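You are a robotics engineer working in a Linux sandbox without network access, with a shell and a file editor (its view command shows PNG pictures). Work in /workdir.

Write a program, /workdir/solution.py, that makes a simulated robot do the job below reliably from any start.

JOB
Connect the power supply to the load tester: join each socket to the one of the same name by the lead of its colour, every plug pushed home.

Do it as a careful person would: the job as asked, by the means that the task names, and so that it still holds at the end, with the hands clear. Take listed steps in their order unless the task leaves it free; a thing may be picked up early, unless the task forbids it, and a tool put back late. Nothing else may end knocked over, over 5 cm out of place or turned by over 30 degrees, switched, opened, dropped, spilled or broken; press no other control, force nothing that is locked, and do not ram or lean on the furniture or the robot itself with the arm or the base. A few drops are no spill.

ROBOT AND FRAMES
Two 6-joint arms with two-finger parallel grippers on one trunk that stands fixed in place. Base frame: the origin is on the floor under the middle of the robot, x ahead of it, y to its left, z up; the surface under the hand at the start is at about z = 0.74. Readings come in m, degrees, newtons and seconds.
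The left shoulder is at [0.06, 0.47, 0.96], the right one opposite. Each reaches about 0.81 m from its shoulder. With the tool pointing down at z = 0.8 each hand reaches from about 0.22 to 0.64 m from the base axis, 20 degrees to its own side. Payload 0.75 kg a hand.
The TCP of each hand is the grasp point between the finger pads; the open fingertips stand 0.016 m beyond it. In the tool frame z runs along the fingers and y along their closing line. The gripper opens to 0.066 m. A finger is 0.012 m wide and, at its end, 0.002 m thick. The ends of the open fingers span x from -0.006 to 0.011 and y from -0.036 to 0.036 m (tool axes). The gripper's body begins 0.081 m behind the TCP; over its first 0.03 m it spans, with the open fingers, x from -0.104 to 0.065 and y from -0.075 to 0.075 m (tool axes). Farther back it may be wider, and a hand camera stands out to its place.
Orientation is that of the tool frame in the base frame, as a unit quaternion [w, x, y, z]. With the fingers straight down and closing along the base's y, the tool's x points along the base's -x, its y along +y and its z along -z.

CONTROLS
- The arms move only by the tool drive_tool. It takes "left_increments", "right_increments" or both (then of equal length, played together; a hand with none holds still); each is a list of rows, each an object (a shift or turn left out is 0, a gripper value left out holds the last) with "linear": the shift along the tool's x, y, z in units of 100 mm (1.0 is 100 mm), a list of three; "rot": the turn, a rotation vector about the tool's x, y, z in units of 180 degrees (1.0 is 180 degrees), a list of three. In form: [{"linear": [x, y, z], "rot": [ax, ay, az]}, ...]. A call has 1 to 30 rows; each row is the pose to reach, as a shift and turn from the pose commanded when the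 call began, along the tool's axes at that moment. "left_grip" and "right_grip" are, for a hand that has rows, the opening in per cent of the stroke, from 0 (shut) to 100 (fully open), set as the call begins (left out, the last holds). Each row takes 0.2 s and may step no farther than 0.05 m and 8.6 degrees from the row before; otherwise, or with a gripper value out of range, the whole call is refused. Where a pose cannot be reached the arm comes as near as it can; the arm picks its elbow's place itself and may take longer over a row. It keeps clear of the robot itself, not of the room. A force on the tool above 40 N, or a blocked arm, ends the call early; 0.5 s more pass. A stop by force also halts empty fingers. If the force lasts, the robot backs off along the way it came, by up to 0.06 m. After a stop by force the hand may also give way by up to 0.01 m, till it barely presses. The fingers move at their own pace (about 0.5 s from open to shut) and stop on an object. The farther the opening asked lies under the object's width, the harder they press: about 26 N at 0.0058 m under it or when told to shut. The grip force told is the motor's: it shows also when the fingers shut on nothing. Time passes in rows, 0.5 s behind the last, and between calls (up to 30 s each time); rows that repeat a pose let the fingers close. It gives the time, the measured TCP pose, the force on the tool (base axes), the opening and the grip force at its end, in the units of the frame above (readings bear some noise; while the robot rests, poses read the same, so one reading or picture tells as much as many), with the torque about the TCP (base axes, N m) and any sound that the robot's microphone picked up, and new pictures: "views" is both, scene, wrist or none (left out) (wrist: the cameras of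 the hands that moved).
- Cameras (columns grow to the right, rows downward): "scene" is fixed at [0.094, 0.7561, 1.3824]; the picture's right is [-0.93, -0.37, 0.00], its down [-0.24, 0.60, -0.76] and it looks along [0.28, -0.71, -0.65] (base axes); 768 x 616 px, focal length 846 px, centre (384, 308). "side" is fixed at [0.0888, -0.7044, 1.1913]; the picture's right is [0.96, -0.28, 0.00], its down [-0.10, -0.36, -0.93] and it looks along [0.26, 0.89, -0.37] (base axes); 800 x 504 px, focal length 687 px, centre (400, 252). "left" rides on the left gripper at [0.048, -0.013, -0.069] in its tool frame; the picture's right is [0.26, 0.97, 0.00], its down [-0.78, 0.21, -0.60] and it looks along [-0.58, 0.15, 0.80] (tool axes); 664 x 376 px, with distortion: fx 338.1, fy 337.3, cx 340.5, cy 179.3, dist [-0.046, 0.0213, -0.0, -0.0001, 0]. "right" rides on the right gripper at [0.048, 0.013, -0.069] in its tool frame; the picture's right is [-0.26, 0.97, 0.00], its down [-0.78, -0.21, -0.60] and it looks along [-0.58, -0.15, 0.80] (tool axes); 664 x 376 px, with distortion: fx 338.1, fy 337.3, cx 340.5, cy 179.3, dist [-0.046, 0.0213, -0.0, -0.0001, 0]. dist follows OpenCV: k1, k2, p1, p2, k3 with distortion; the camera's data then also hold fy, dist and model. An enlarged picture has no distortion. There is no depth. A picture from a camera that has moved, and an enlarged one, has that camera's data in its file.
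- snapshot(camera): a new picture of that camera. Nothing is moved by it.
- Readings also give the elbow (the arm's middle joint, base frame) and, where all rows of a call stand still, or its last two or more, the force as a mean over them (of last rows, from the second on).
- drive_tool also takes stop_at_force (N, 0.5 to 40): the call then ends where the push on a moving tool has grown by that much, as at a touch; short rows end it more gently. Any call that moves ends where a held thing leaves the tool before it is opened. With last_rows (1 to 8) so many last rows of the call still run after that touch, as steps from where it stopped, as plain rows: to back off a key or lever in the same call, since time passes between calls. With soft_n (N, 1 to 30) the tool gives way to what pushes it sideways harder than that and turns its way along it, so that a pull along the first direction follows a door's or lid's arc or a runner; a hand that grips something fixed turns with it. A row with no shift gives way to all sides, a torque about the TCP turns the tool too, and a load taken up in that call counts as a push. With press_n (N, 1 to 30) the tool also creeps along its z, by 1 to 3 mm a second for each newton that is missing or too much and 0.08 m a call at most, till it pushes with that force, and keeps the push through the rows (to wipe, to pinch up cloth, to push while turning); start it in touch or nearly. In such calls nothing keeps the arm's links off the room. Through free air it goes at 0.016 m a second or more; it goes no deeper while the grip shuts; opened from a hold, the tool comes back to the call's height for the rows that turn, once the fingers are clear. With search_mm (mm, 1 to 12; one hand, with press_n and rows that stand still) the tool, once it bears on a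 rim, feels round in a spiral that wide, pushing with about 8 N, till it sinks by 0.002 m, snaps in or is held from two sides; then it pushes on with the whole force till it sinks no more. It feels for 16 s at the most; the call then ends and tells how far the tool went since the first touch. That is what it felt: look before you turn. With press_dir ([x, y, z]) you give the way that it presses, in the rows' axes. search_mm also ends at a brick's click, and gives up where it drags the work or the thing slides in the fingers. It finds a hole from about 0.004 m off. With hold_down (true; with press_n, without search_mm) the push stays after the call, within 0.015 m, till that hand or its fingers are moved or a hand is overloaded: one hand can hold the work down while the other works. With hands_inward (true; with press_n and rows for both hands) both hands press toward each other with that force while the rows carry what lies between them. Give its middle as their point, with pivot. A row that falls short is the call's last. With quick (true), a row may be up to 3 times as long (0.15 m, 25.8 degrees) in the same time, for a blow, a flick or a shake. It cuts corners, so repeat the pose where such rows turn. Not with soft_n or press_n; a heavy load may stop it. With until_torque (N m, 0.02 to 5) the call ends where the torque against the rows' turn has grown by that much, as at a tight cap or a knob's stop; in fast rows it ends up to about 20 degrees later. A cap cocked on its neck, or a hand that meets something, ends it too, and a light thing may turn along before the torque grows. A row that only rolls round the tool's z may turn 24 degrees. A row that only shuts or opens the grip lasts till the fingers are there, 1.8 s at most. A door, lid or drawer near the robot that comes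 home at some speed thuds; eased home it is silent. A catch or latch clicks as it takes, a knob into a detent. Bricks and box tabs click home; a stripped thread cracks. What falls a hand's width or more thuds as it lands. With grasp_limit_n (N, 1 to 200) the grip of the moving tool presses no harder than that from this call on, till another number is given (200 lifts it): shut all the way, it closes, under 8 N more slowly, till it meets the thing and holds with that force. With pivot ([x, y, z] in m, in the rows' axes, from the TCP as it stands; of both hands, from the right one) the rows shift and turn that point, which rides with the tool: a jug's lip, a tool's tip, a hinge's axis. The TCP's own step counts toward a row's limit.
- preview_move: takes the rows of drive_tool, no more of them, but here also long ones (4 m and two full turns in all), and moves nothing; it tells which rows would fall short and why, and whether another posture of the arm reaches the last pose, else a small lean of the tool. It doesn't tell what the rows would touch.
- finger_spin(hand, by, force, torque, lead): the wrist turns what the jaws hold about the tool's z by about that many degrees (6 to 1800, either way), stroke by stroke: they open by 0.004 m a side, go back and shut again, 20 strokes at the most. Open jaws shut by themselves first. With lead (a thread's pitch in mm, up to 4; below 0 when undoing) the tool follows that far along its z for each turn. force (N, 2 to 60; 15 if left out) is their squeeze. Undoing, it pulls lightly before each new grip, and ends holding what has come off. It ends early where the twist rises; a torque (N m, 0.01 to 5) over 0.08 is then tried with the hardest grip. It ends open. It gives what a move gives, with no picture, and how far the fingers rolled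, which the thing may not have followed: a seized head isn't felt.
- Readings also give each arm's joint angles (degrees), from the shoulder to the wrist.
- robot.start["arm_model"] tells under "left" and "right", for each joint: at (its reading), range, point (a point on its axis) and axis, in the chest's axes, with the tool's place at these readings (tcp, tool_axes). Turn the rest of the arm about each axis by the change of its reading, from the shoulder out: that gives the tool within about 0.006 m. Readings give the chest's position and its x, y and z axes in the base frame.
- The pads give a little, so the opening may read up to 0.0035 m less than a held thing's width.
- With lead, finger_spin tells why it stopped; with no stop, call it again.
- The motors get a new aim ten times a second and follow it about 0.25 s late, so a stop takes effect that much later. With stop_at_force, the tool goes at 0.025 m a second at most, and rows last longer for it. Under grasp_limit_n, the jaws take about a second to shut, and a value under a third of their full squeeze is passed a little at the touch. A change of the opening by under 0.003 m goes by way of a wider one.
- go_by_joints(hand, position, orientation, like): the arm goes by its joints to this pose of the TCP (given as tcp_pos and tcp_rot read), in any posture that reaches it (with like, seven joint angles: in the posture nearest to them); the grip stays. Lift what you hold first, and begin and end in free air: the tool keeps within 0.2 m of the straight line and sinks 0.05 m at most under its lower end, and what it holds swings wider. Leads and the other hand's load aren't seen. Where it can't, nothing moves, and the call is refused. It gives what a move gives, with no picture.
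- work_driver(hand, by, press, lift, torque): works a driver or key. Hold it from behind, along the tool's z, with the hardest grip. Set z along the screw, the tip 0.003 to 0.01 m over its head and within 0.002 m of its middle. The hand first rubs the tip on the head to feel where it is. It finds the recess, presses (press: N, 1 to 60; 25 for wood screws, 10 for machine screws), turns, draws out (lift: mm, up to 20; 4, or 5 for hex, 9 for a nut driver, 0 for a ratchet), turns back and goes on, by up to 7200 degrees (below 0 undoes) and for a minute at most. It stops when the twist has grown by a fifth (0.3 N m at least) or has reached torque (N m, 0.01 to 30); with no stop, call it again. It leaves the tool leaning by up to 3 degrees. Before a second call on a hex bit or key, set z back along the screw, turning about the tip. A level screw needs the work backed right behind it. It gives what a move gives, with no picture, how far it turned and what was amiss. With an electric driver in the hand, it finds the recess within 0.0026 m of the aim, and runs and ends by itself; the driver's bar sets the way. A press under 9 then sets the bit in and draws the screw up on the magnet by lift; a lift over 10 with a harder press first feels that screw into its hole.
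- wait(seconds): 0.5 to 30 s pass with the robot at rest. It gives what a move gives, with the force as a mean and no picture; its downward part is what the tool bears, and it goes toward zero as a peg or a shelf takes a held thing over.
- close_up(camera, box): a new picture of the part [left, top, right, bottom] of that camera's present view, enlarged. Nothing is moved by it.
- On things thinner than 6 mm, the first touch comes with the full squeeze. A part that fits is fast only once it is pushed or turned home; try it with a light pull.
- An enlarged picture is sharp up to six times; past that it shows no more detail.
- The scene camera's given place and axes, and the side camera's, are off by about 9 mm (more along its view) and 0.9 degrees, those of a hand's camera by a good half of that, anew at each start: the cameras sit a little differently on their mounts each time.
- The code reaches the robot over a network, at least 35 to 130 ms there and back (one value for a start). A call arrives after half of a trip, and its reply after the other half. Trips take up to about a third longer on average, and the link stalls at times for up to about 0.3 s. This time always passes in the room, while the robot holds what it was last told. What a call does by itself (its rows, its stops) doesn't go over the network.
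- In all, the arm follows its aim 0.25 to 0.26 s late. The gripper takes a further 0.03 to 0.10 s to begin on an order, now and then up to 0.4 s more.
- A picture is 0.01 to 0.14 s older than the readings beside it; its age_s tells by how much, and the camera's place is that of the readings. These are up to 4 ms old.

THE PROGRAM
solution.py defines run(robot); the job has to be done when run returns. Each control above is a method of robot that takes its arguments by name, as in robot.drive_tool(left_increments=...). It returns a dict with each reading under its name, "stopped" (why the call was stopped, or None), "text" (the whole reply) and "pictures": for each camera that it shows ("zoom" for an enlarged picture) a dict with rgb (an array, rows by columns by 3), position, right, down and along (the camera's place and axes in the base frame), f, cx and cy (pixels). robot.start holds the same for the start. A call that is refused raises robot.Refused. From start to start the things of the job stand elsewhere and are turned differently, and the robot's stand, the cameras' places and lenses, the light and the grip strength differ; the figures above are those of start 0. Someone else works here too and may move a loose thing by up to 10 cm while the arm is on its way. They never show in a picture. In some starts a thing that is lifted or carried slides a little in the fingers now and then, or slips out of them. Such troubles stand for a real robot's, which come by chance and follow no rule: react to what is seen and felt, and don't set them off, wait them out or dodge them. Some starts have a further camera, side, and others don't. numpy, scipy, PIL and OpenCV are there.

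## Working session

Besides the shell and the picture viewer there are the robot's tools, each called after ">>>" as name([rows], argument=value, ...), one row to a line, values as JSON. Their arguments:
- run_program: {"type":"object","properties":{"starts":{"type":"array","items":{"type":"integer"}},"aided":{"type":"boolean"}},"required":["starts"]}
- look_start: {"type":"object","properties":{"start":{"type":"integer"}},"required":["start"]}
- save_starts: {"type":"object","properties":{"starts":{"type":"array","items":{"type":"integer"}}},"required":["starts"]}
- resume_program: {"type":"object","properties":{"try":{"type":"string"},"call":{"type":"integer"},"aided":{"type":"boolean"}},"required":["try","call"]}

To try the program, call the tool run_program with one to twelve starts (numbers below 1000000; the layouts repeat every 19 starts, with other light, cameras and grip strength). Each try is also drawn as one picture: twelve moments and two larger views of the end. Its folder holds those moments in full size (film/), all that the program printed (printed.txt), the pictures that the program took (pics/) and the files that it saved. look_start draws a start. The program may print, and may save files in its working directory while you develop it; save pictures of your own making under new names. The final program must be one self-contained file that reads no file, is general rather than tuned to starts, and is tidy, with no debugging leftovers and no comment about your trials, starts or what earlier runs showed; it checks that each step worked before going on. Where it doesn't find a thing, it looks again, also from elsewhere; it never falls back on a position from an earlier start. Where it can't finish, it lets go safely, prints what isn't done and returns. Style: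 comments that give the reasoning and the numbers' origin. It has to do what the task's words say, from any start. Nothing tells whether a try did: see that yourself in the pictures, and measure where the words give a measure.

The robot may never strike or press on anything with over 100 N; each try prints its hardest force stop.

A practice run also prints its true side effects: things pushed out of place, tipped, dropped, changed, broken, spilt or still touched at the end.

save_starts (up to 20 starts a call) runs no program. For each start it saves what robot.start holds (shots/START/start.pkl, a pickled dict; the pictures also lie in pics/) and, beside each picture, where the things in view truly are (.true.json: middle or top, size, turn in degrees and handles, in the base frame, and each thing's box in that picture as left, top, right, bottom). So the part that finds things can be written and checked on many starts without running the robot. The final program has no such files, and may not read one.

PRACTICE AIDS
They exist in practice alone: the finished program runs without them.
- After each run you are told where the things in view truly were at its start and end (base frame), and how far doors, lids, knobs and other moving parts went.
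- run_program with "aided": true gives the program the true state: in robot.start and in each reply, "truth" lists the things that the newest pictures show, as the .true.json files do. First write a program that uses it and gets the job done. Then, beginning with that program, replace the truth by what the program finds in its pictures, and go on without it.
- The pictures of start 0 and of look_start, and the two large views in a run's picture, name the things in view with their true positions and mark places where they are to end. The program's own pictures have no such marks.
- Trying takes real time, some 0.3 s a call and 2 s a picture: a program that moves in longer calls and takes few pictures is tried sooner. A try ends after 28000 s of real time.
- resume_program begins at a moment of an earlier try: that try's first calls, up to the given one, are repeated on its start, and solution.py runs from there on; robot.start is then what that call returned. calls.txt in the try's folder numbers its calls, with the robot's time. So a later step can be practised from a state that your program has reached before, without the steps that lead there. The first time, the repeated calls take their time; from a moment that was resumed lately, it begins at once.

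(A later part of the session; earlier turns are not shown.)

>>> run_program(starts=[41,51,1039,1020,1011,1013,1040,1041,1005,1010,1026,1031], aided=true)

```text
start 41: the program ran to its end; ended at 784 s after 313 calls; force stops 0; side effects: none; picture: runs/026_start41/film.png
truly, at the start (base frame, m): orange test lead middle [0.222, -0.028, 0.744]; orange block plug middle [0.231, 0.193, 0.746], turned -3.0 degrees; orange block plug middle [0.215, -0.249, 0.746], turned 175.0 degrees; blue test lead middle [0.258, 0.063, 0.746]; blue block plug middle [0.31, 0.277, 0.746], turned -9.0 degrees; blue block plug middle [0.19, -0.147, 0.747], turned 161.0 degrees; red test lead middle [0.397, 0.137, 0.744]; red block plug middle [0.465, 0.347, 0.746], turned -16.0 degrees; red block plug middle [0.333, -0.074, 0.746], turned 167.0 degrees; yellow test lead middle [0.408, 0.035, 0.746]; yellow block plug middle [0.334, 0.243, 0.747], turned 24.0 degrees; yellow block plug middle [0.452, -0.18, 0.746], turned -174.0 degrees; green test lead middle [0.374, -0.026, 0.744]; green block plug middle [0.443, 0.182, 0.746], turned -24.0 degrees; green block plug middle [0.34, -0.243, 0.746], turned 176.0 degrees
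truly, at the end (base frame, m): orange test lead middle [0.351, 0.132, 0.759]; orange block plug middle [0.457, 0.241, 0.766], turned -90.0 degrees; orange block plug middle [0.457, 0.023, 0.768], turned -90.0 degrees; blue test lead middle [0.362, 0.054, 0.754]; blue block plug middle [0.457, 0.189, 0.766], turned -90.0 degrees; blue block plug middle [0.457, -0.081, 0.768], turned -90.0 degrees; red test lead middle [0.378, -0.017, 0.755]; red block plug middle [0.457, 0.143, 0.766], turned -89.0 degrees; red block plug middle [0.457, -0.176, 0.768], turned -91.0 degrees; yellow test lead middle [0.356, 0.089, 0.774]; yellow block plug middle [0.457, 0.209, 0.802], turned -90.0 degrees; yellow block plug middle [0.457, -0.033, 0.768], turned -90.0 degrees; green test lead middle [0.37, 0.02, 0.768]; green block plug middle [0.457, 0.165, 0.802], turned -89.0 degrees; green block plug middle [0.457, -0.127, 0.768], turned -90.0 degrees; one key cap middle [0.5, 0.488, 0.754], turned -90.0 degrees
All ten plugs are home.
y>@20 b>@36 y>@53 g>@70 r@88 b@128 g@164 y>@203 o>@219 o@236 y@273 t 784.3

start 51: the program ran to its end; ended at 811 s after 321 calls; force stops 0; side effects: none; picture: runs/026_start51/film.png
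truly, at the start (base frame, m): orange test lead middle [0.247, -0.085, 0.744]; orange block plug middle [0.258, 0.136, 0.746], turned -3.0 degrees; orange block plug middle [0.236, -0.306, 0.746], turned 177.0 degrees; blue test lead middle [0.408, 0.026, 0.747]; blue block plug middle [0.37, 0.243, 0.746], turned 8.0 degrees; blue block plug middle [0.454, -0.191, 0.747], turned -167.0 degrees; red test lead middle [0.346, -0.059, 0.744]; red block plug middle [0.335, 0.162, 0.746], turned 4.0 degrees; red block plug middle [0.363, -0.279, 0.746], turned -174.0 degrees; yellow test lead middle [0.428, 0.067, 0.744]; yellow block plug middle [0.476, 0.282, 0.746], turned -10.0 degrees; yellow block plug middle [0.375, -0.148, 0.746], turned 167.0 degrees; green test lead middle [0.419, -0.05, 0.746]; green block plug middle [0.367, 0.162, 0.747], turned 111.0 degrees; green block plug middle [0.425, -0.269, 0.747], turned -92.0 degrees
truly, at the end (base frame, m): orange test lead middle [0.35, 0.081, 0.763]; orange block plug middle [0.456, 0.191, 0.767], turned -90.0 degrees; orange block plug middle [0.457, -0.027, 0.768], turned -90.0 degrees; blue test lead middle [0.362, 0.005, 0.754]; blue block plug middle [0.457, 0.139, 0.766], turned -90.0 degrees; blue block plug middle [0.457, -0.131, 0.768], turned -90.0 degrees; red test lead middle [0.376, -0.068, 0.76]; red block plug middle [0.457, 0.092, 0.766], turned -88.0 degrees; red block plug middle [0.457, -0.227, 0.768], turned -90.0 degrees; yellow test lead middle [0.355, 0.038, 0.775]; yellow block plug middle [0.457, 0.159, 0.802], turned -89.0 degrees; yellow block plug middle [0.457, -0.083, 0.768], turned -90.0 degrees; green test lead middle [0.368, -0.03, 0.771]; green block plug middle [0.457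, 0.115, 0.802], turned -148.0 degrees; green block plug middle [0.457, -0.177, 0.768], turned 66.0 degrees; nine key cap middle [0.5, 0.522, 0.754], turned -90.0 degrees
All ten plugs are home.
g>@21 b>@39 g>@55 y>@75 b>@94 b@112 r@149 g@187 o>@226 o@243 y@281 t 811.5

start 1039: the program ran to its end; ended at 821 s after 326 calls; force stops 0; side effects: none; picture: runs/026_start1039/film.png
truly, at the start (base frame, m): orange test lead middle [0.247, -0.085, 0.744]; orange block plug middle [0.258, 0.136, 0.746], turned -3.0 degrees; orange block plug middle [0.236, -0.306, 0.746], turned 177.0 degrees; blue test lead middle [0.408, 0.026, 0.747]; blue block plug middle [0.37, 0.243, 0.746], turned 8.0 degrees; blue block plug middle [0.454, -0.191, 0.747], turned -167.0 degrees; red test lead middle [0.346, -0.059, 0.744]; red block plug middle [0.335, 0.162, 0.746], turned 4.0 degrees; red block plug middle [0.363, -0.279, 0.746], turned -174.0 degrees; yellow test lead middle [0.428, 0.067, 0.744]; yellow block plug middle [0.476, 0.282, 0.746], turned -10.0 degrees; yellow block plug middle [0.375, -0.148, 0.746], turned 167.0 degrees; green test lead middle [0.419, -0.05, 0.746]; green block plug middle [0.367, 0.162, 0.747], turned 111.0 degrees; green block plug middle [0.425, -0.269, 0.747], turned -92.0 degrees; one key cap middle [0.5, 0.438, 0.754], turned -90.0 degrees
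truly, at the end (base frame, m): orange test lead middle [0.351, 0.082, 0.754]; orange block plug middle [0.457, 0.191, 0.766], turned -90.0 degrees; orange block plug middle [0.457, -0.027, 0.768], turned -90.0 degrees; blue test lead middle [0.362, 0.004, 0.754]; blue block plug middle [0.457, 0.139, 0.766], turned -90.0 degrees; blue block plug middle [0.457, -0.131, 0.768], turned -90.0 degrees; red test lead middle [0.377, -0.067, 0.763]; red block plug middle [0.457, 0.093, 0.766], turned -89.0 degrees; red block plug middle [0.457, -0.227, 0.768], turned -90.0 degrees; yellow test lead middle [0.357, 0.039, 0.769]; yellow block plug middle [0.457, 0.159, 0.802], turned -90.0 degrees; yellow block plug middle [0.457, -0.083, 0.768], turned -90.0 degrees; green test lead middle [0.367, -0.03, 0.777]; green block plug middle [0.457, 0.115, 0.802], turned -163.0 degrees; green block plug middle [0.457, -0.177, 0.768], turned 129.0 degrees; one key cap middle [0.5, 0.438, 0.754], turned -90.0 degrees
All ten plugs are home.
g>@19 b>@36 o>@55 g>@75 y>@96 b@119 r>@158 o@175 y@211 r@250 g@286 t 820.6

start 1020: the program ran to its end; ended at 821 s after 337 calls; force stops 0; side effects: none; picture: runs/026_start1020/film.png
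truly, at the start (base frame, m): orange test lead middle [0.247, -0.085, 0.744]; orange block plug middle [0.258, 0.135, 0.746], turned -3.0 degrees; orange block plug middle [0.236, -0.306, 0.746], turned 177.0 degrees; blue test lead middle [0.408, 0.025, 0.747]; blue block plug middle [0.371, 0.243, 0.746], turned 8.0 degrees; blue block plug middle [0.454, -0.191, 0.747], turned -167.0 degrees; red test lead middle [0.346, -0.059, 0.744]; red block plug middle [0.336, 0.162, 0.746], turned 4.0 degrees; red block plug middle [0.363, -0.279, 0.746], turned -174.0 degrees; yellow test lead middle [0.428, 0.066, 0.744]; yellow block plug middle [0.476, 0.282, 0.746], turned -10.0 degrees; yellow block plug middle [0.375, -0.148, 0.746], turned 167.0 degrees; green test lead middle [0.419, -0.05, 0.746]; green block plug middle [0.367, 0.162, 0.747], turned 111.0 degrees; green block plug middle [0.425, -0.27, 0.747], turned -92.0 degrees
truly, at the end (base frame, m): orange test lead middle [0.351, 0.081, 0.761]; orange block plug middle [0.457, 0.191, 0.767], turned -90.0 degrees; orange block plug middle [0.457, -0.027, 0.768], turned -90.0 degrees; blue test lead middle [0.362, 0.005, 0.754]; blue block plug middle [0.457, 0.139, 0.766], turned -91.0 degrees; blue block plug middle [0.457, -0.131, 0.768], turned -90.0 degrees; red test lead middle [0.377, -0.069, 0.755]; red block plug middle [0.456, 0.092, 0.766], turned -87.0 degrees; red block plug middle [0.457, -0.227, 0.768], turned -90.0 degrees; yellow test lead middle [0.355, 0.039, 0.775]; yellow block plug middle [0.457, 0.159, 0.802], turned -89.0 degrees; yellow block plug middle [0.457, -0.083, 0.768], turned -90.0 degrees; green test lead middle [0.369, -0.03, 0.77]; green block plug middle [0.457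, 0.115, 0.802], turned -128.0 degrees; green block plug middle [0.457, -0.177, 0.768], turned 82.0 degrees; one key cap middle [0.5, 0.438, 0.754], turned -90.0 degrees
All ten plugs are home.
g>@19 b>@40 g>@57 r>@77 y>@97 r@118 b@157 g@196 o>@236 o@254 y@295 t 821.0

start 1011: the program ran to its end; ended at 788 s after 323 calls; force stops 0; side effects: none; picture: runs/026_start1011/film.png
truly, at the start (base frame, m): orange test lead middle [0.266, 0.095, 0.744]; orange block plug middle [0.265, 0.316, 0.746], turned 0.0 degrees; orange block plug middle [0.266, -0.125, 0.746], turned -180.0 degrees; blue test lead middle [0.409, 0.131, 0.744]; blue block plug middle [0.49, 0.336, 0.746], turned -21.0 degrees; blue block plug middle [0.318, -0.07, 0.746], turned 153.0 degrees; red test lead middle [0.374, 0.004, 0.746]; red block plug middle [0.365, 0.224, 0.746], turned 1.0 degrees; red block plug middle [0.398, -0.216, 0.746], turned -171.0 degrees; yellow test lead middle [0.476, 0.123, 0.748]; yellow block plug middle [0.418, 0.336, 0.747], turned 18.0 degrees; yellow block plug middle [0.508, -0.094, 0.747], turned -177.0 degrees; green test lead middle [0.486, 0.031, 0.744]; green block plug middle [0.487, 0.251, 0.746], turned 7.0 degrees; green block plug middle [0.459, -0.188, 0.746], turned 171.0 degrees; one key cap middle [0.55, 0.488, 0.754], turned -90.0 degrees
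truly, at the end (base frame, m): orange test lead middle [0.401, 0.132, 0.754]; orange block plug middle [0.507, 0.241, 0.766], turned -90.0 degrees; orange block plug middle [0.507, 0.023, 0.768], turned -90.0 degrees; blue test lead middle [0.411, 0.054, 0.758]; blue block plug middle [0.507, 0.189, 0.766], turned -90.0 degrees; blue block plug middle [0.507, -0.081, 0.768], turned -90.0 degrees; red test lead middle [0.428, -0.017, 0.755]; red block plug middle [0.507, 0.143, 0.766], turned -89.0 degrees; red block plug middle [0.507, -0.177, 0.768], turned -90.0 degrees; yellow test lead middle [0.405, 0.088, 0.777]; yellow block plug middle [0.507, 0.209, 0.802], turned -90.0 degrees; yellow block plug middle [0.507, -0.033, 0.769], turned -90.0 degrees; green test lead middle [0.418, 0.02, 0.772]; green block plug middle [0.507, 0.165, 0.802], turned -89.0 degrees; green block plug middle [0.507, -0.127, 0.768], turned -90.0 degrees; one key cap middle [0.55, 0.488, 0.754], turned -90.0 degrees
Setback: the blue plug has slid in the fingers.
All ten plugs are home.
y>@21 g>@37 r@57 o@98 o+@128 g>@155 b@174 !188 b@202 g@242 y@283 t 788.1

start 1013: the program ran to its end; ended at 700 s after 281 calls; force stops 0; side effects: none; picture: runs/026_start1013/film.png
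truly, at the start (base frame, m): orange test lead middle [0.236, -0.06, 0.744]; orange block plug middle [0.247, 0.16, 0.746], turned -3.0 degrees; orange block plug middle [0.224, -0.281, 0.746], turned 177.0 degrees; blue test lead middle [0.266, -0.124, 0.744]; blue block plug middle [0.278, 0.097, 0.746], turned -3.0 degrees; blue block plug middle [0.254, -0.344, 0.746], turned 177.0 degrees; red test lead middle [0.452, 0.039, 0.744]; red block plug middle [0.434, 0.258, 0.746], turned 13.0 degrees; red block plug middle [0.439, -0.181, 0.746], turned 176.0 degrees; yellow test lead middle [0.36, -0.101, 0.744]; yellow block plug middle [0.367, 0.12, 0.746], turned -2.0 degrees; yellow block plug middle [0.353, -0.322, 0.746], turned 178.0 degrees; green test lead middle [0.414, -0.114, 0.744]; green block plug middle [0.389, 0.105, 0.746], turned 13.0 degrees; green block plug middle [0.419, -0.335, 0.746], turned -179.0 degrees; one key cap middle [0.5, 0.388, 0.754], turned -90.0 degrees
truly, at the end (base frame, m): orange test lead middle [0.351, 0.031, 0.76]; orange block plug middle [0.457, 0.141, 0.767], turned -90.0 degrees; orange block plug middle [0.457, -0.077, 0.769], turned -90.0 degrees; blue test lead middle [0.362, -0.046, 0.753]; blue block plug middle [0.457, 0.089, 0.766], turned -90.0 degrees; blue block plug middle [0.457, -0.181, 0.768], turned -90.0 degrees; red test lead middle [0.378, -0.117, 0.755]; red block plug middle [0.457, 0.043, 0.766], turned -90.0 degrees; red block plug middle [0.457, -0.277, 0.768], turned -90.0 degrees; yellow test lead middle [0.356, -0.011, 0.774]; yellow block plug middle [0.457, 0.109, 0.802], turned -90.0 degrees; yellow block plug middle [0.457, -0.133, 0.768], turned -90.0 degrees; green test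 lead middle [0.369, -0.08, 0.768]; green block plug middle [0.457, 0.065, 0.801], turned -89.0 degrees; green block plug middle [0.457, -0.227, 0.768], turned -91.0 degrees; one key cap middle [0.5, 0.388, 0.754], turned -90.0 degrees
All ten plugs are home.
y>@21 g>@38 r>@55 r@72 b@110 g@149 o>@187 o@203 y@241 t 699.5

start 1040: the program ran to its end; ended at 706 s after 298 calls; force stops 0; side effects: none; picture: runs/026_start1040/film.png
truly, at the start (base frame, m): orange test lead middle [0.29, 0.061, 0.744]; orange block plug middle [0.296, 0.281, 0.746], turned -2.0 degrees; orange block plug middle [0.284, -0.16, 0.746], turned 178.0 degrees; blue test lead middle [0.357, 0.087, 0.744]; blue block plug middle [0.354, 0.308, 0.746], turned 1.0 degrees; blue block plug middle [0.36, -0.134, 0.746], turned -179.0 degrees; red test lead middle [0.374, -0.003, 0.745]; red block plug middle [0.336, 0.214, 0.747], turned 17.0 degrees; red block plug middle [0.395, -0.223, 0.746], turned -174.0 degrees; yellow test lead middle [0.416, 0.089, 0.744]; yellow block plug middle [0.4, 0.309, 0.746], turned 6.0 degrees; yellow block plug middle [0.444, -0.13, 0.746], turned -167.0 degrees; green test lead middle [0.485, 0.044, 0.744]; green block plug middle [0.461, 0.264, 0.746], turned 6.0 degrees; green block plug middle [0.508, -0.176, 0.746], turned -174.0 degrees
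truly, at the end (base frame, m): orange test lead middle [0.401, 0.132, 0.754]; orange block plug middle [0.507, 0.241, 0.766], turned -90.0 degrees; orange block plug middle [0.507, 0.023, 0.768], turned -90.0 degrees; blue test lead middle [0.411, 0.054, 0.758]; blue block plug middle [0.507, 0.189, 0.766], turned -90.0 degrees; blue block plug middle [0.507, -0.081, 0.768], turned -90.0 degrees; red test lead middle [0.427, -0.016, 0.763]; red block plug middle [0.507, 0.143, 0.766], turned -90.0 degrees; red block plug middle [0.507, -0.176, 0.768], turned -91.0 degrees; yellow test lead middle [0.406, 0.089, 0.772]; yellow block plug middle [0.507, 0.209, 0.802], turned -90.0 degrees; yellow block plug middle [0.507, -0.033, 0.768], turned -90.0 degrees; green test lead middle [0.418, 0.019, 0.777]; green block plug middle [0.507, 0.165, 0.802], turned -90.0 degrees; green block plug middle [0.507, -0.127, 0.768], turned -90.0 degrees; one key cap middle [0.55, 0.488, 0.754], turned -90.0 degrees
All ten plugs are home.
g>@21 o@41 o+@71 r>@98 g>@119 b@139 y@178 r@220 g@255 t 705.9

start 1041: the program ran to its end; ended at 988 s after 378 calls; force stops 0; side effects: none; picture: runs/026_start1041/film.png
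truly, at the start (base frame, m): orange test lead middle [0.228, 0.118, 0.744]; orange block plug middle [0.234, 0.339, 0.746], turned -2.0 degrees; orange block plug middle [0.222, -0.103, 0.746], turned 178.0 degrees; blue test lead middle [0.321, 0.217, 0.744]; blue block plug middle [0.332, 0.438, 0.746], turned -4.0 degrees; blue block plug middle [0.316, -0.004, 0.746], turned -179.0 degrees; red test lead middle [0.305, 0.077, 0.744]; red block plug middle [0.321, 0.297, 0.752], turned -6.0 degrees; red block plug middle [0.293, -0.144, 0.746], turned 176.0 degrees; yellow test lead middle [0.428, 0.144, 0.746]; yellow block plug middle [0.458, 0.361, 0.746], turned -2.0 degrees; yellow block plug middle [0.363, -0.066, 0.747], turned 157.0 degrees; green test lead middle [0.413, 0.084, 0.744]; green block plug middle [0.391, 0.304, 0.746], turned 4.0 degrees; green block plug middle [0.428, -0.136, 0.746], turned -178.0 degrees
truly, at the end (base frame, m): orange test lead middle [0.351, 0.232, 0.76]; orange block plug middle [0.457, 0.341, 0.767], turned -90.0 degrees; orange block plug middle [0.457, 0.123, 0.768], turned -90.0 degrees; blue test lead middle [0.362, 0.154, 0.753]; blue block plug middle [0.457, 0.289, 0.766], turned -90.0 degrees; blue block plug middle [0.457, 0.019, 0.768], turned -90.0 degrees; red test lead middle [0.377, 0.084, 0.759]; red block plug middle [0.457, 0.243, 0.766], turned -90.0 degrees; red block plug middle [0.457, -0.077, 0.768], turned -91.0 degrees; yellow test lead middle [0.356, 0.189, 0.774]; yellow block plug middle [0.457, 0.309, 0.802], turned -90.0 degrees; yellow block plug middle [0.457, 0.067, 0.769], turned -90.0 degrees; green test lead middle [0.369, 0.119, 0.768]; green block plug middle [0.457, 0.265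, 0.801], turned -89.0 degrees; green block plug middle [0.457, -0.027, 0.768], turned -90.0 degrees; one key cap middle [0.5, 0.588, 0.754], turned -90.0 degrees
Setback: stopped in row 4 (left hand): the held thing left the tool; the commanded pose is now the measured one.
Setback: stopped in row 4 (left hand): the held thing left the tool; the commanded pose is now the measured one.
All ten plugs are home.
y>@21 !29 y>@37 !45 r>@57 b>@76 y>@92 g>@110 b@128 r@166 g@203 o>@241 o@257 o+@288 y@315 y+@349 t 987.9

start 1005: the program ran to its end; ended at 834 s after 342 calls; force stops 0; side effects: none; picture: runs/026_start1005/film.png
truly, at the start (base frame, m): orange test lead middle [0.228, -0.103, 0.744]; orange block plug middle [0.218, 0.118, 0.746], turned -3.0 degrees; orange block plug middle [0.24, -0.323, 0.746], turned 178.0 degrees; blue test lead middle [0.277, -0.05, 0.745]; blue block plug middle [0.296, 0.166, 0.746], turned 5.0 degrees; blue block plug middle [0.201, -0.255, 0.747], turned 153.0 degrees; red test lead middle [0.334, -0.11, 0.744]; red block plug middle [0.317, 0.11, 0.746], turned 6.0 degrees; red block plug middle [0.363, -0.329, 0.746], turned -167.0 degrees; yellow test lead middle [0.378, -0.02, 0.744]; yellow block plug middle [0.384, 0.201, 0.746], turned -3.0 degrees; yellow block plug middle [0.386, -0.241, 0.746], turned -176.0 degrees; green test lead middle [0.436, -0.089, 0.744]; green block plug middle [0.411, 0.131, 0.746], turned 6.0 degrees; green block plug middle [0.46, -0.308, 0.746], turned -174.0 degrees; one key cap middle [0.5, 0.388, 0.754], turned -90.0 degrees
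truly, at the end (base frame, m): orange test lead middle [0.351, 0.032, 0.76]; orange block plug middle [0.457, 0.141, 0.766], turned -90.0 degrees; orange block plug middle [0.457, -0.077, 0.769], turned -90.0 degrees; blue test lead middle [0.362, -0.046, 0.754]; blue block plug middle [0.457, 0.089, 0.766], turned -90.0 degrees; red test lead middle [0.379, -0.117, 0.755]; red block plug middle [0.457, 0.043, 0.766], turned -90.0 degrees; red block plug middle [0.457, -0.277, 0.768], turned -90.0 degrees; yellow test lead middle [0.356, -0.011, 0.773]; yellow block plug middle [0.457, 0.109, 0.802], turned -90.0 degrees; yellow block plug middle [0.457, -0.133, 0.768], turned -90.0 degrees; green test lead middle [0.369, -0.08, 0.767]; green block plug middle [0.457, 0.065, 0.801], turned -89.0 degrees; green block plug middle [0.457, -0.227, 0.768], turned -90.0 degrees; one key cap middle [0.5, 0.388, 0.754], turned -90.0 degrees; slash key cap middle [0.5, 0.43, 0.754], turned -90.0 degrees
Setback: stopped in row 4 (right hand): the held thing left the tool; the commanded pose is now the measured one.
Setback: the green lead is not where it was.
Setback: the green lead is not where it was.
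Not pushed home: green at the supply
r>@21 b>@38 y>@56 g>@74 !83 g>@97 r@116 b@156 g@195 o>@235 o@251 y@289 !331 !337 t 833.8

start 1010: the program ran to its end; ended at 802 s after 320 calls; force stops 0; side effects: none; picture: runs/026_start1010/film.png
truly, at the start (base frame, m): orange test lead middle [0.222, -0.028, 0.744]; orange block plug middle [0.231, 0.193, 0.746], turned -3.0 degrees; orange block plug middle [0.215, -0.249, 0.746], turned 175.0 degrees; blue test lead middle [0.258, 0.063, 0.746]; blue block plug middle [0.31, 0.277, 0.746], turned -9.0 degrees; blue block plug middle [0.19, -0.147, 0.747], turned 161.0 degrees; red test lead middle [0.397, 0.137, 0.744]; red block plug middle [0.465, 0.347, 0.746], turned -16.0 degrees; red block plug middle [0.333, -0.074, 0.746], turned 167.0 degrees; yellow test lead middle [0.408, 0.035, 0.746]; yellow block plug middle [0.334, 0.243, 0.747], turned 24.0 degrees; yellow block plug middle [0.452, -0.18, 0.746], turned -174.0 degrees; green test lead middle [0.374, -0.026, 0.744]; green block plug middle [0.443, 0.182, 0.746], turned -24.0 degrees; green block plug middle [0.34, -0.243, 0.746], turned 176.0 degrees
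truly, at the end (base frame, m): orange test lead middle [0.351, 0.131, 0.76]; orange block plug middle [0.457, 0.241, 0.766], turned -90.0 degrees; orange block plug middle [0.456, 0.023, 0.769], turned -90.0 degrees; blue test lead middle [0.362, 0.055, 0.753]; blue block plug middle [0.457, 0.189, 0.766], turned -90.0 degrees; blue block plug middle [0.457, -0.081, 0.768], turned -90.0 degrees; red test lead middle [0.376, -0.017, 0.759]; red block plug middle [0.457, 0.143, 0.766], turned -88.0 degrees; red block plug middle [0.457, -0.176, 0.768], turned -91.0 degrees; yellow test lead middle [0.356, 0.089, 0.774]; yellow block plug middle [0.457, 0.209, 0.802], turned -90.0 degrees; yellow block plug middle [0.457, -0.033, 0.768], turned -90.0 degrees; green test lead middle [0.369, 0.021, 0.77]; green block plug middle [0.457, 0.165, 0.802], turned -90.0 degrees; green block plug middle [0.457, -0.126, 0.768], turned -91.0 degrees; plus key cap middle [0.542, 0.53, 0.754], turned -90.0 degrees
All ten plugs are home.
b>@20 b>@37 y>@54 r>@72 g>@90 b@108 r@146 g@182 o>@223 o@240 y@277 t 801.5

start 1026: the program ran to its end; ended at 814 s after 318 calls; force stops 0; side effects: none; picture: runs/026_start1026/film.png
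truly, at the start (base frame, m): orange test lead middle [0.228, 0.101, 0.744]; orange block plug middle [0.236, 0.322, 0.746], turned -2.0 degrees; orange block plug middle [0.22, -0.12, 0.746], turned 178.0 degrees; blue test lead middle [0.322, 0.131, 0.744]; blue block plug middle [0.37, 0.347, 0.746], turned -13.0 degrees; blue block plug middle [0.274, -0.084, 0.746], turned 167.0 degrees; red test lead middle [0.341, 0.032, 0.746]; red block plug middle [0.312, 0.251, 0.747], turned 11.0 degrees; red block plug middle [0.354, -0.188, 0.746], turned -178.0 degrees; yellow test lead middle [0.451, 0.016, 0.744]; yellow block plug middle [0.458, 0.237, 0.746], turned -1.0 degrees; yellow block plug middle [0.432, -0.204, 0.746], turned 172.0 degrees; green test lead middle [0.44, 0.098, 0.746]; green block plug middle [0.43, 0.319, 0.746], turned 0.0 degrees; green block plug middle [0.458, -0.122, 0.747], turned -175.0 degrees; five key cap middle [0.542, 0.538, 0.754], turned -90.0 degrees
truly, at the end (base frame, m): orange test lead middle [0.351, 0.182, 0.761]; orange block plug middle [0.457, 0.291, 0.767], turned -90.0 degrees; orange block plug middle [0.457, 0.073, 0.769], turned -90.0 degrees; blue test lead middle [0.362, 0.104, 0.754]; blue block plug middle [0.457, 0.239, 0.766], turned -90.0 degrees; blue block plug middle [0.457, -0.031, 0.768], turned -90.0 degrees; red test lead middle [0.378, 0.033, 0.755]; red block plug middle [0.457, 0.193, 0.766], turned -89.0 degrees; red block plug middle [0.457, -0.127, 0.768], turned -90.0 degrees; yellow test lead middle [0.356, 0.138, 0.774]; yellow block plug middle [0.457, 0.259, 0.802], turned -90.0 degrees; yellow block plug middle [0.457, 0.017, 0.768], turned -90.0 degrees; green test lead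 middle [0.369, 0.07, 0.769]; green block plug middle [0.457, 0.215, 0.802], turned -90.0 degrees; green block plug middle [0.457, -0.077, 0.768], turned -90.0 degrees; one key cap middle [0.5, 0.538, 0.754], turned -90.0 degrees
All ten plugs are home.
r>@20 b>@38 g>@54 y>@71 r@92 b@129 o>@165 g@181 o@221 o+@250 y@276 t 814.3

start 1031: the program ran to its end; ended at 703 s after 287 calls; force stops 0; side effects: none; picture: runs/026_start1031/film.png
truly, at the start (base frame, m): orange test lead middle [0.229, 0.082, 0.744]; orange block plug middle [0.232, 0.303, 0.746], turned -1.0 degrees; orange block plug middle [0.226, -0.138, 0.746], turned 179.0 degrees; blue test lead middle [0.3, 0.12, 0.744]; blue block plug middle [0.318, 0.34, 0.746], turned -4.0 degrees; blue block plug middle [0.275, -0.1, 0.746], turned 171.0 degrees; red test lead middle [0.309, -0.015, 0.744]; red block plug middle [0.333, 0.205, 0.746], turned -7.0 degrees; red block plug middle [0.278, -0.233, 0.746], turned 169.0 degrees; yellow test lead middle [0.379, 0.108, 0.744]; yellow block plug middle [0.406, 0.328, 0.746], turned -7.0 degrees; yellow block plug middle [0.352, -0.111, 0.746], turned 173.0 degrees; green test lead middle [0.425, 0.031, 0.744]; green block plug middle [0.436, 0.252, 0.746], turned -3.0 degrees; green block plug middle [0.413, -0.19, 0.746], turned 177.0 degrees
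truly, at the end (base frame, m): orange test lead middle [0.351, 0.131, 0.76]; orange block plug middle [0.457, 0.241, 0.766], turned -90.0 degrees; orange block plug middle [0.457, 0.023, 0.768], turned -90.0 degrees; blue test lead middle [0.362, 0.054, 0.753]; blue block plug middle [0.457, 0.189, 0.766], turned -90.0 degrees; blue block plug middle [0.457, -0.081, 0.768], turned -90.0 degrees; red test lead middle [0.377, -0.016, 0.754]; red block plug middle [0.457, 0.143, 0.766], turned -90.0 degrees; red block plug middle [0.457, -0.176, 0.768], turned -92.0 degrees; yellow test lead middle [0.356, 0.089, 0.774]; yellow block plug middle [0.457, 0.209, 0.802], turned -90.0 degrees; yellow block plug middle [0.457, -0.033, 0.768], turned -90.0 degrees; green test lead middle [0.37, 0.02, 0.768]; green block plug middle [0.457, 0.165, 0.802], turned -89.0 degrees; green block plug middle [0.457, -0.127, 0.768], turned -90.0 degrees; one key cap middle [0.5, 0.488, 0.754], turned -90.0 degrees
All ten plugs are home.
g>@20 r@39 b@76 g@115 o>@155 y>@171 y>@190 o@208 y@245 t 703.0
```

```bash
cd /workdir; source dev/f.sh; cat dev/f.sh; ls runs/026_start1005 | head; grep -n "GAPS\|gap" runs/026_start1005/printed.txt | head -40
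```

```text
f () 
{ 
    awk -v a=$2 -v b=$3 '/^#/{k=substr($1,2)+0} k>=a&&k<=b' runs/$1/log.txt | grep -vE "^(  plug|LEAD|#[0-9]+ t=[0-9.None]+ (drive|snaps|go_by)( \[[^]]*\])?( taken: )?$)" | sed 's/array//g; s/  */ /g' | cut -c1-200
}
calls.pkl
calls.txt
chart_021.jpg
chart_038.jpg
chart_056.jpg
chart_074.jpg
chart_097.jpg
chart_116.jpg
chart_156.jpg
chart_195.jpg
```

```bash
cd /workdir; cat dev/p8.py
```

```text
# ---------------------------------------------------------------- the job

CARRY = 0.06              # the height for moving a lead over the others: its middle sags by up to 4 cm
SLACK = 8 * MM            # by which a carried lead's plugs are kept closer than its length
LOW, TAUT = 0.02, 3 * MM  # the same two for a lead that runs under a loop: a lying plug is 13 mm high
SEATED = 1.9 * MM         # a plug that is home measures up to 1.5 mm out, one before its latch 4 mm
STEPS = 40                # five leads, a few laid aside and a few handed over take a dozen; the rest is for setbacks
# A picture that makes no sense can break a fit. That is a setback like any other: no hand may be left loaded.
TROUBLES = (Setback, ArithmeticError, LookupError, TypeError, ValueError, np.linalg.LinAlgError, cv2.error)


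class Job:
    """Looks, plans and does one step at a time. A setback only leads to the next look."""

    def __init__(self, robot):
        self.rig = Rig(robot)
        self.arms, self.bench = self.rig.arms, Bench(self.rig.arms)
        self.eyes = Eyes(self.rig, self.bench)
        self.hands = Hands(self.rig, self.bench, self.eyes)
        self.planner = None
        self.lead, self.others, self.loops = None, (), ()  # the lead in hand, all the rest, and those plugged in
        self.doubted = set()                 # plugs whose pushing was cut short, or that may have come out
        self.proud = {}                      # how far the plugs stand out that may not be home
        self.pushes = collections.Counter()  # how often each of them has been pushed again

    def step(self):
        """Do the next thing. Tells whether the job is done."""
        bench = self.bench
        if not self.planner:
            self.eyes.calibrate()
            self.planner = Planner(self.arms, bench)
        self.loops = tuple(self.planner.loops[colour] for colour in COLOURS if not bench.open_ends(colour))
        if 'pop' in self.rig.heard:
            self.rig.heard.remove('pop')
            self.doubted |= bench.plugged
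        if self.doubted:
            self.verify(self.doubted)
            return False
        if len(self.loops) == len(COLOURS):
            return self.verify(set(bench.plugged))
        pile = self.eyes.survey()
        note_survey(self, pile)  # dev
        step = self.planner.next_step(pile, self.loops)
        if not step:
            raise Setback('a lead is nowhere to be seen')
        self.lead, spot = next(lead for lead in pile if lead.colour == step[0]), step[1]
        untwisting = self.planner.untwisting(self.lead, self.eyes.twists, pile + self.loops)
        if untwisting:
            _, self.lead, spot, option = untwisting
            print('UNTWIST', untwisting[0], option[0], option[2].end, [(a.colour, e, b.colour, k) for a, e, b, k in self.eyes.twists], file=LOG)  # dev
        self.others = tuple(lead for lead in pile if lead is not self.lead) + self.loops
        note_plan(self, spot)  # dev
        # The plugs that this lead is about to bar the fingers from have their last chance now.
        barred = {(colour, 0) for colour in AFTER[self.lead.colour]}
        if spot:
            self.shift(spot, [option] if untwisting else self.planner.shift_holds(self.lead, self.others, spot))
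        elif not barred or self.verify(barred):
            self.connect()
        return False

    def take(self, options):
        """Take the lead by these options and lift it just clear of the others. Gives the
        loops that it has still to be drawn out from under."""
        holds = [Hold(*option[1:]) for option in options]
        print('TAKE', *[f"{h.arm.hand} {o[0]:.2f} {'plug' if h.station.on_plug else 'cable'} {h.station.plug[:3, 3] / MM} {h.stance}" for o, h in zip(options, holds)], file=LOG)  # dev
        if max(option[0] for option in options) >= HOPELESS:
            # Better to go back to a hold that has failed than to have none.
            self.planner.misses = [miss for miss in self.planner.misses if miss[0] != self.lead.colour]
            raise Setback(f'there is no way to take hold of the {self.lead.colour} lead')
        # Noted as misses beforehand, since any step from here on may fail.
        self.planner.misses += [(hold.colour, hold.T[:3, 3]) for hold in holds]
        self.hands.take(holds)
        self.hands.carry(lifted(self.hands.plugs(), LOW, TAUT), pace=8)
        del self.planner.misses[-len(holds):]
        above = self.eyes.pile[self.eyes.pile.index(self.lead):]
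        self.eyes.lifted = [lead for lead in above if len(lead.crossings(self.lead))]
        if len(self.lead.ends) == 1 or any(hold.station.ringed(loop) for hold in holds for loop in self.loops):
            return []
        return [loop for loop in self.loops if len(self.lead.crossings(loop))]

    def draw_out(self, loops):
        """Draw the lead towards the robot, low and taut, till it is out from under these loops.
        Lifted sooner, it would lever their plugs askew in the sockets."""
        # 2 cm past the loops, or as far as the deck leaves room for the gripper's rail.
        x = max(min(loop.cable[:, 0].min() for loop in loops) - 0.02, DECK_X + 0.085)
        plugs = self.hands.plugs()
        there = straight(x, np.mean([T[1, 3] for T in plugs]), LYING + LOW, TAUT)
        if len(self.hands.holds) == 1:
            there = [shifted(T, (x - T[0, 3], 0, 0)) for T in plugs]
        self.hands.carry(there, pace=10)

    def lift(self, height):
        """The held plugs' poses, raised to this height."""
        return [shifted(T, max(height - T[2, 3], 0) * UP) for T in lifted(self.hands.plugs(), 0, SLACK - TAUT)]

    def shift(self, spot, options):
        """Lay the lead in another place, by one end or both."""
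        self.planner.shifts[self.lead.colour] += 1
        loops = self.take(options)
        if any(len(spot.crossings(loop)) for loop in loops):
            self.hands.carry(lifted(spot.plugs, LOW, TAUT), pace=10)
        else:
            if loops:
                self.draw_out(loops)
            self.hands.carry(self.lift(LYING + CARRY), pace=12)
            self.hands.carry(lifted(spot.plugs, CARRY, SLACK))
        self.hands.lay_down(spot)

    def present(self, landing):
        """Bring the held plugs, high over the loops, before their sockets; or one over its landing.
        They come down 35 mm before the panels, so that a nose that is off can't catch on a box."""
        colour, over, there = self.lead.colour, [], []
        for end in (0, 1):
            laid = self.planner.handed_over(self.lead, end)
            T = landing.plugs[end] if laid else self.bench.home(colour, end, 0.035)
            over.append(shifted(T, (TABLE + OVER - T[2, 3]) * UP))
            there.append(shifted(T, CARRY * UP) if laid else self.bench.home(colour, end, 0.022))
        self.hands.carry(self.lift(TABLE + OVER), pace=12)
        self.hands.carry(over)
        self.hands.carry(there, pace=15)

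    def connect(self):
        """Take the loose ends and plug them in, one after the other. Where the tester's socket is
        too far for the right arm, that lays its end down within the left arm's reach."""
        options, (_, landing) = self.planner.plug_holds(self.lead, self.others)
        loops = self.take(options)
        if loops:
            self.draw_out(loops)
        self.present(landing)
        for hold in self.hands.holds:
            if not self.planner.handed_over(self.lead, hold.end):
                self.plug_in(hold)
        if landing:
            self.hands.lay_down(landing)

    def plug_in(self, hold):
        self.doubted = {(hold.colour, hold.end)}
        self.hands.plug_in(hold)
        self.doubted = set()

    def verify(self, plugs):
        """Look at these plugs' sockets, and tell whether there was nothing to mend. A plug that sits
        there but hasn't snapped or stands out is pushed again. One that did snap but doesn't show
        may only be hidden: it counts as out once it is seen on the table."""
        bench, gaps = self.bench, self.eyes.inspect(plugs)
        print('GAPS', {f'{plug[0][0]}{plug[1]}': round(float(gap / MM), 1) for plug, gap in sorted(gaps.items())}, file=LOG)  # dev
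        unseen = plugs & bench.plugged - set(gaps)
        views = self.eyes.overview(0) if unseen else []
        out = {plug for plug in unseen if any(self.eyes.plugs_in(view, plug[0]) for view in views)}
        self.proud = {plug: gap for plug, gap in gaps.items() if gap > SEATED or plug not in bench.plugged}
        bench.plugged, self.doubted = bench.plugged - out | set(gaps), set()
        again = [plug for plug in self.proud if self.pushes[plug] < 2]  # what two pushes don't mend is reported
        for plug in again:
            self.reseat(*plug)
        return not (out or again)

    def reseat(self, colour, end):
        """Take a plug where it stands out of its socket, if the fingers fit there, and push it home."""
        bench, plug = self.bench, (colour, end)
        self.pushes[plug] += 1
        plugs = [bench.home(colour, k) @ pose((-self.proud[plug] * (k == end), 0, 0)) for k in (0, 1)]
        others = [loop for loop in self.planner.loops.values()
                  if loop.colour != colour and (loop.colour, end) in bench.plugged]
        cost, *way = self.planner.firm_hold(Lead(colour, plugs), end, others)
        hold = Hold(*way)
        print('RESEAT', plug, round(self.proud[plug] / MM, 1), cost, file=LOG)  # dev
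        if cost < 2.5:  # at that cost a finger would come down on another plug
            # Plugs that are home are masked in the pictures, and this one has to show.
            bench.plugged.remove(plug)
            try:
                self.hands.take([hold])
            finally:
                bench.plugged.add(plug)
            # Behind its latch it only needs setting straight.
            self.hands.push_home(hold, 13 if self.proud[plug] < 3 * MM else 23)

    def refuge(self):
        """The nearest good place to lay down the lead in hand. A way of 12 cm counts as much as a shift."""
        planner, colour = self.planner, self.lead.colour
        ends = self.bench.open_ends(colour)
        spots = planner.spots(colour, ends) + [self.lead] * (ends == self.lead.ends)
        return min(spots, key=lambda spot: planner.uneven(spot, self.others) + sum(
            cramp(hold.arm, self.bench, hold.carrying(spot.plugs[hold.end]), hold.opening)
            + 8 * norm(hold.plug[:3, 3] - spot.plugs[hold.end][:3, 3]) for hold in self.hands.holds))

    def unload(self):
        """Put down what the hands still hold."""
        hands = self.hands
        for hold in hands.holds:
            # A plug that has slid may still hang in the fingers by its boot or cable.
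            hold.station = copy.copy(hold.station)
            hold.station.width = hold.arm.opening
        # A hand can just open if it is empty, or its plug is all but on the table or latched.
        loose = [hold for hold in hands.holds if hold.arm.opening < 1.5 * MM or hold.plug[2, 3] < LYING + 15 * MM
                 or (hold.colour, hold.end) in self.bench.plugged]
        if loose:
            hands.let_go(loose)
        if not hands.holds:
            return
        spot, plugs = self.refuge(), hands.plugs()
        if any(norm((hold.plug - spot.plugs[hold.end])[:2, 3]) > 0.02 for hold in hands.holds):
            # Straight back first, in case a nose is in its socket.
            back = [T @ pose((-0.02 * (T[0, 0] > 0.8), 0, 0)) for T in plugs]
            hands.carry(back, pace=4, touching=True)
            up = [shifted(T, max(LYING + CARRY - T[2, 3], 0) * UP) for T in back]
            hands.carry(up, lifted(spot.plugs, CARRY, SLACK))
        hands.lay_down(spot)

    def recover(self):
        """Get the hands free. The robot may report a slip a move late, hence the repeats.
        In the last resort a plug is lowered where it is."""
        for _ in range(3):
            try:
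                return self.unload()
            except TROUBLES as trouble:
                print(f'While letting go: {trouble}.')
        for hold in self.hands.holds:
            down = shifted(hold.arm.tool, (LYING + 0.01 - hold.plug[2, 3]) * UP)
            with contextlib.suppress(*TROUBLES):
                self.rig.drive({hold.arm: down}, 8, touching=True)
            with contextlib.suppress(*TROUBLES):
                self.hands.let_go([hold])

    def finish(self):
        """Take the hands clear, and say how things stand."""
        with contextlib.suppress(*TROUBLES):
            self.rig.travel({arm: self.bench.aside(arm) if self.planner else arm.raised(arm.tool) for arm in self.arms})
        missing = [f'{colour} at the {box}' for colour in COLOURS for end, box in enumerate(BOXES)
                   if (colour, end) not in self.bench.plugged - set(self.proud)]
        print('Not pushed home: ' + ', '.join(missing) if missing else 'All ten plugs are home.')


def run(robot):
    job = Job(robot)
    if 'RESUME' in globals(): job = restore(RESUME, robot)  # dev
    for _ in range(STEPS):
        try:
            checkpoint(job)  # dev
            if job.step():
                break
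        except TROUBLES as trouble:
            print('SETBACK', trouble if isinstance(trouble, Setback) else traceback.format_exc(), file=LOG); note_setback(job)  # dev
            print(f'Setback: {trouble}.')
            job.recover()
    job.finish()
    note_end(job)  # dev
```

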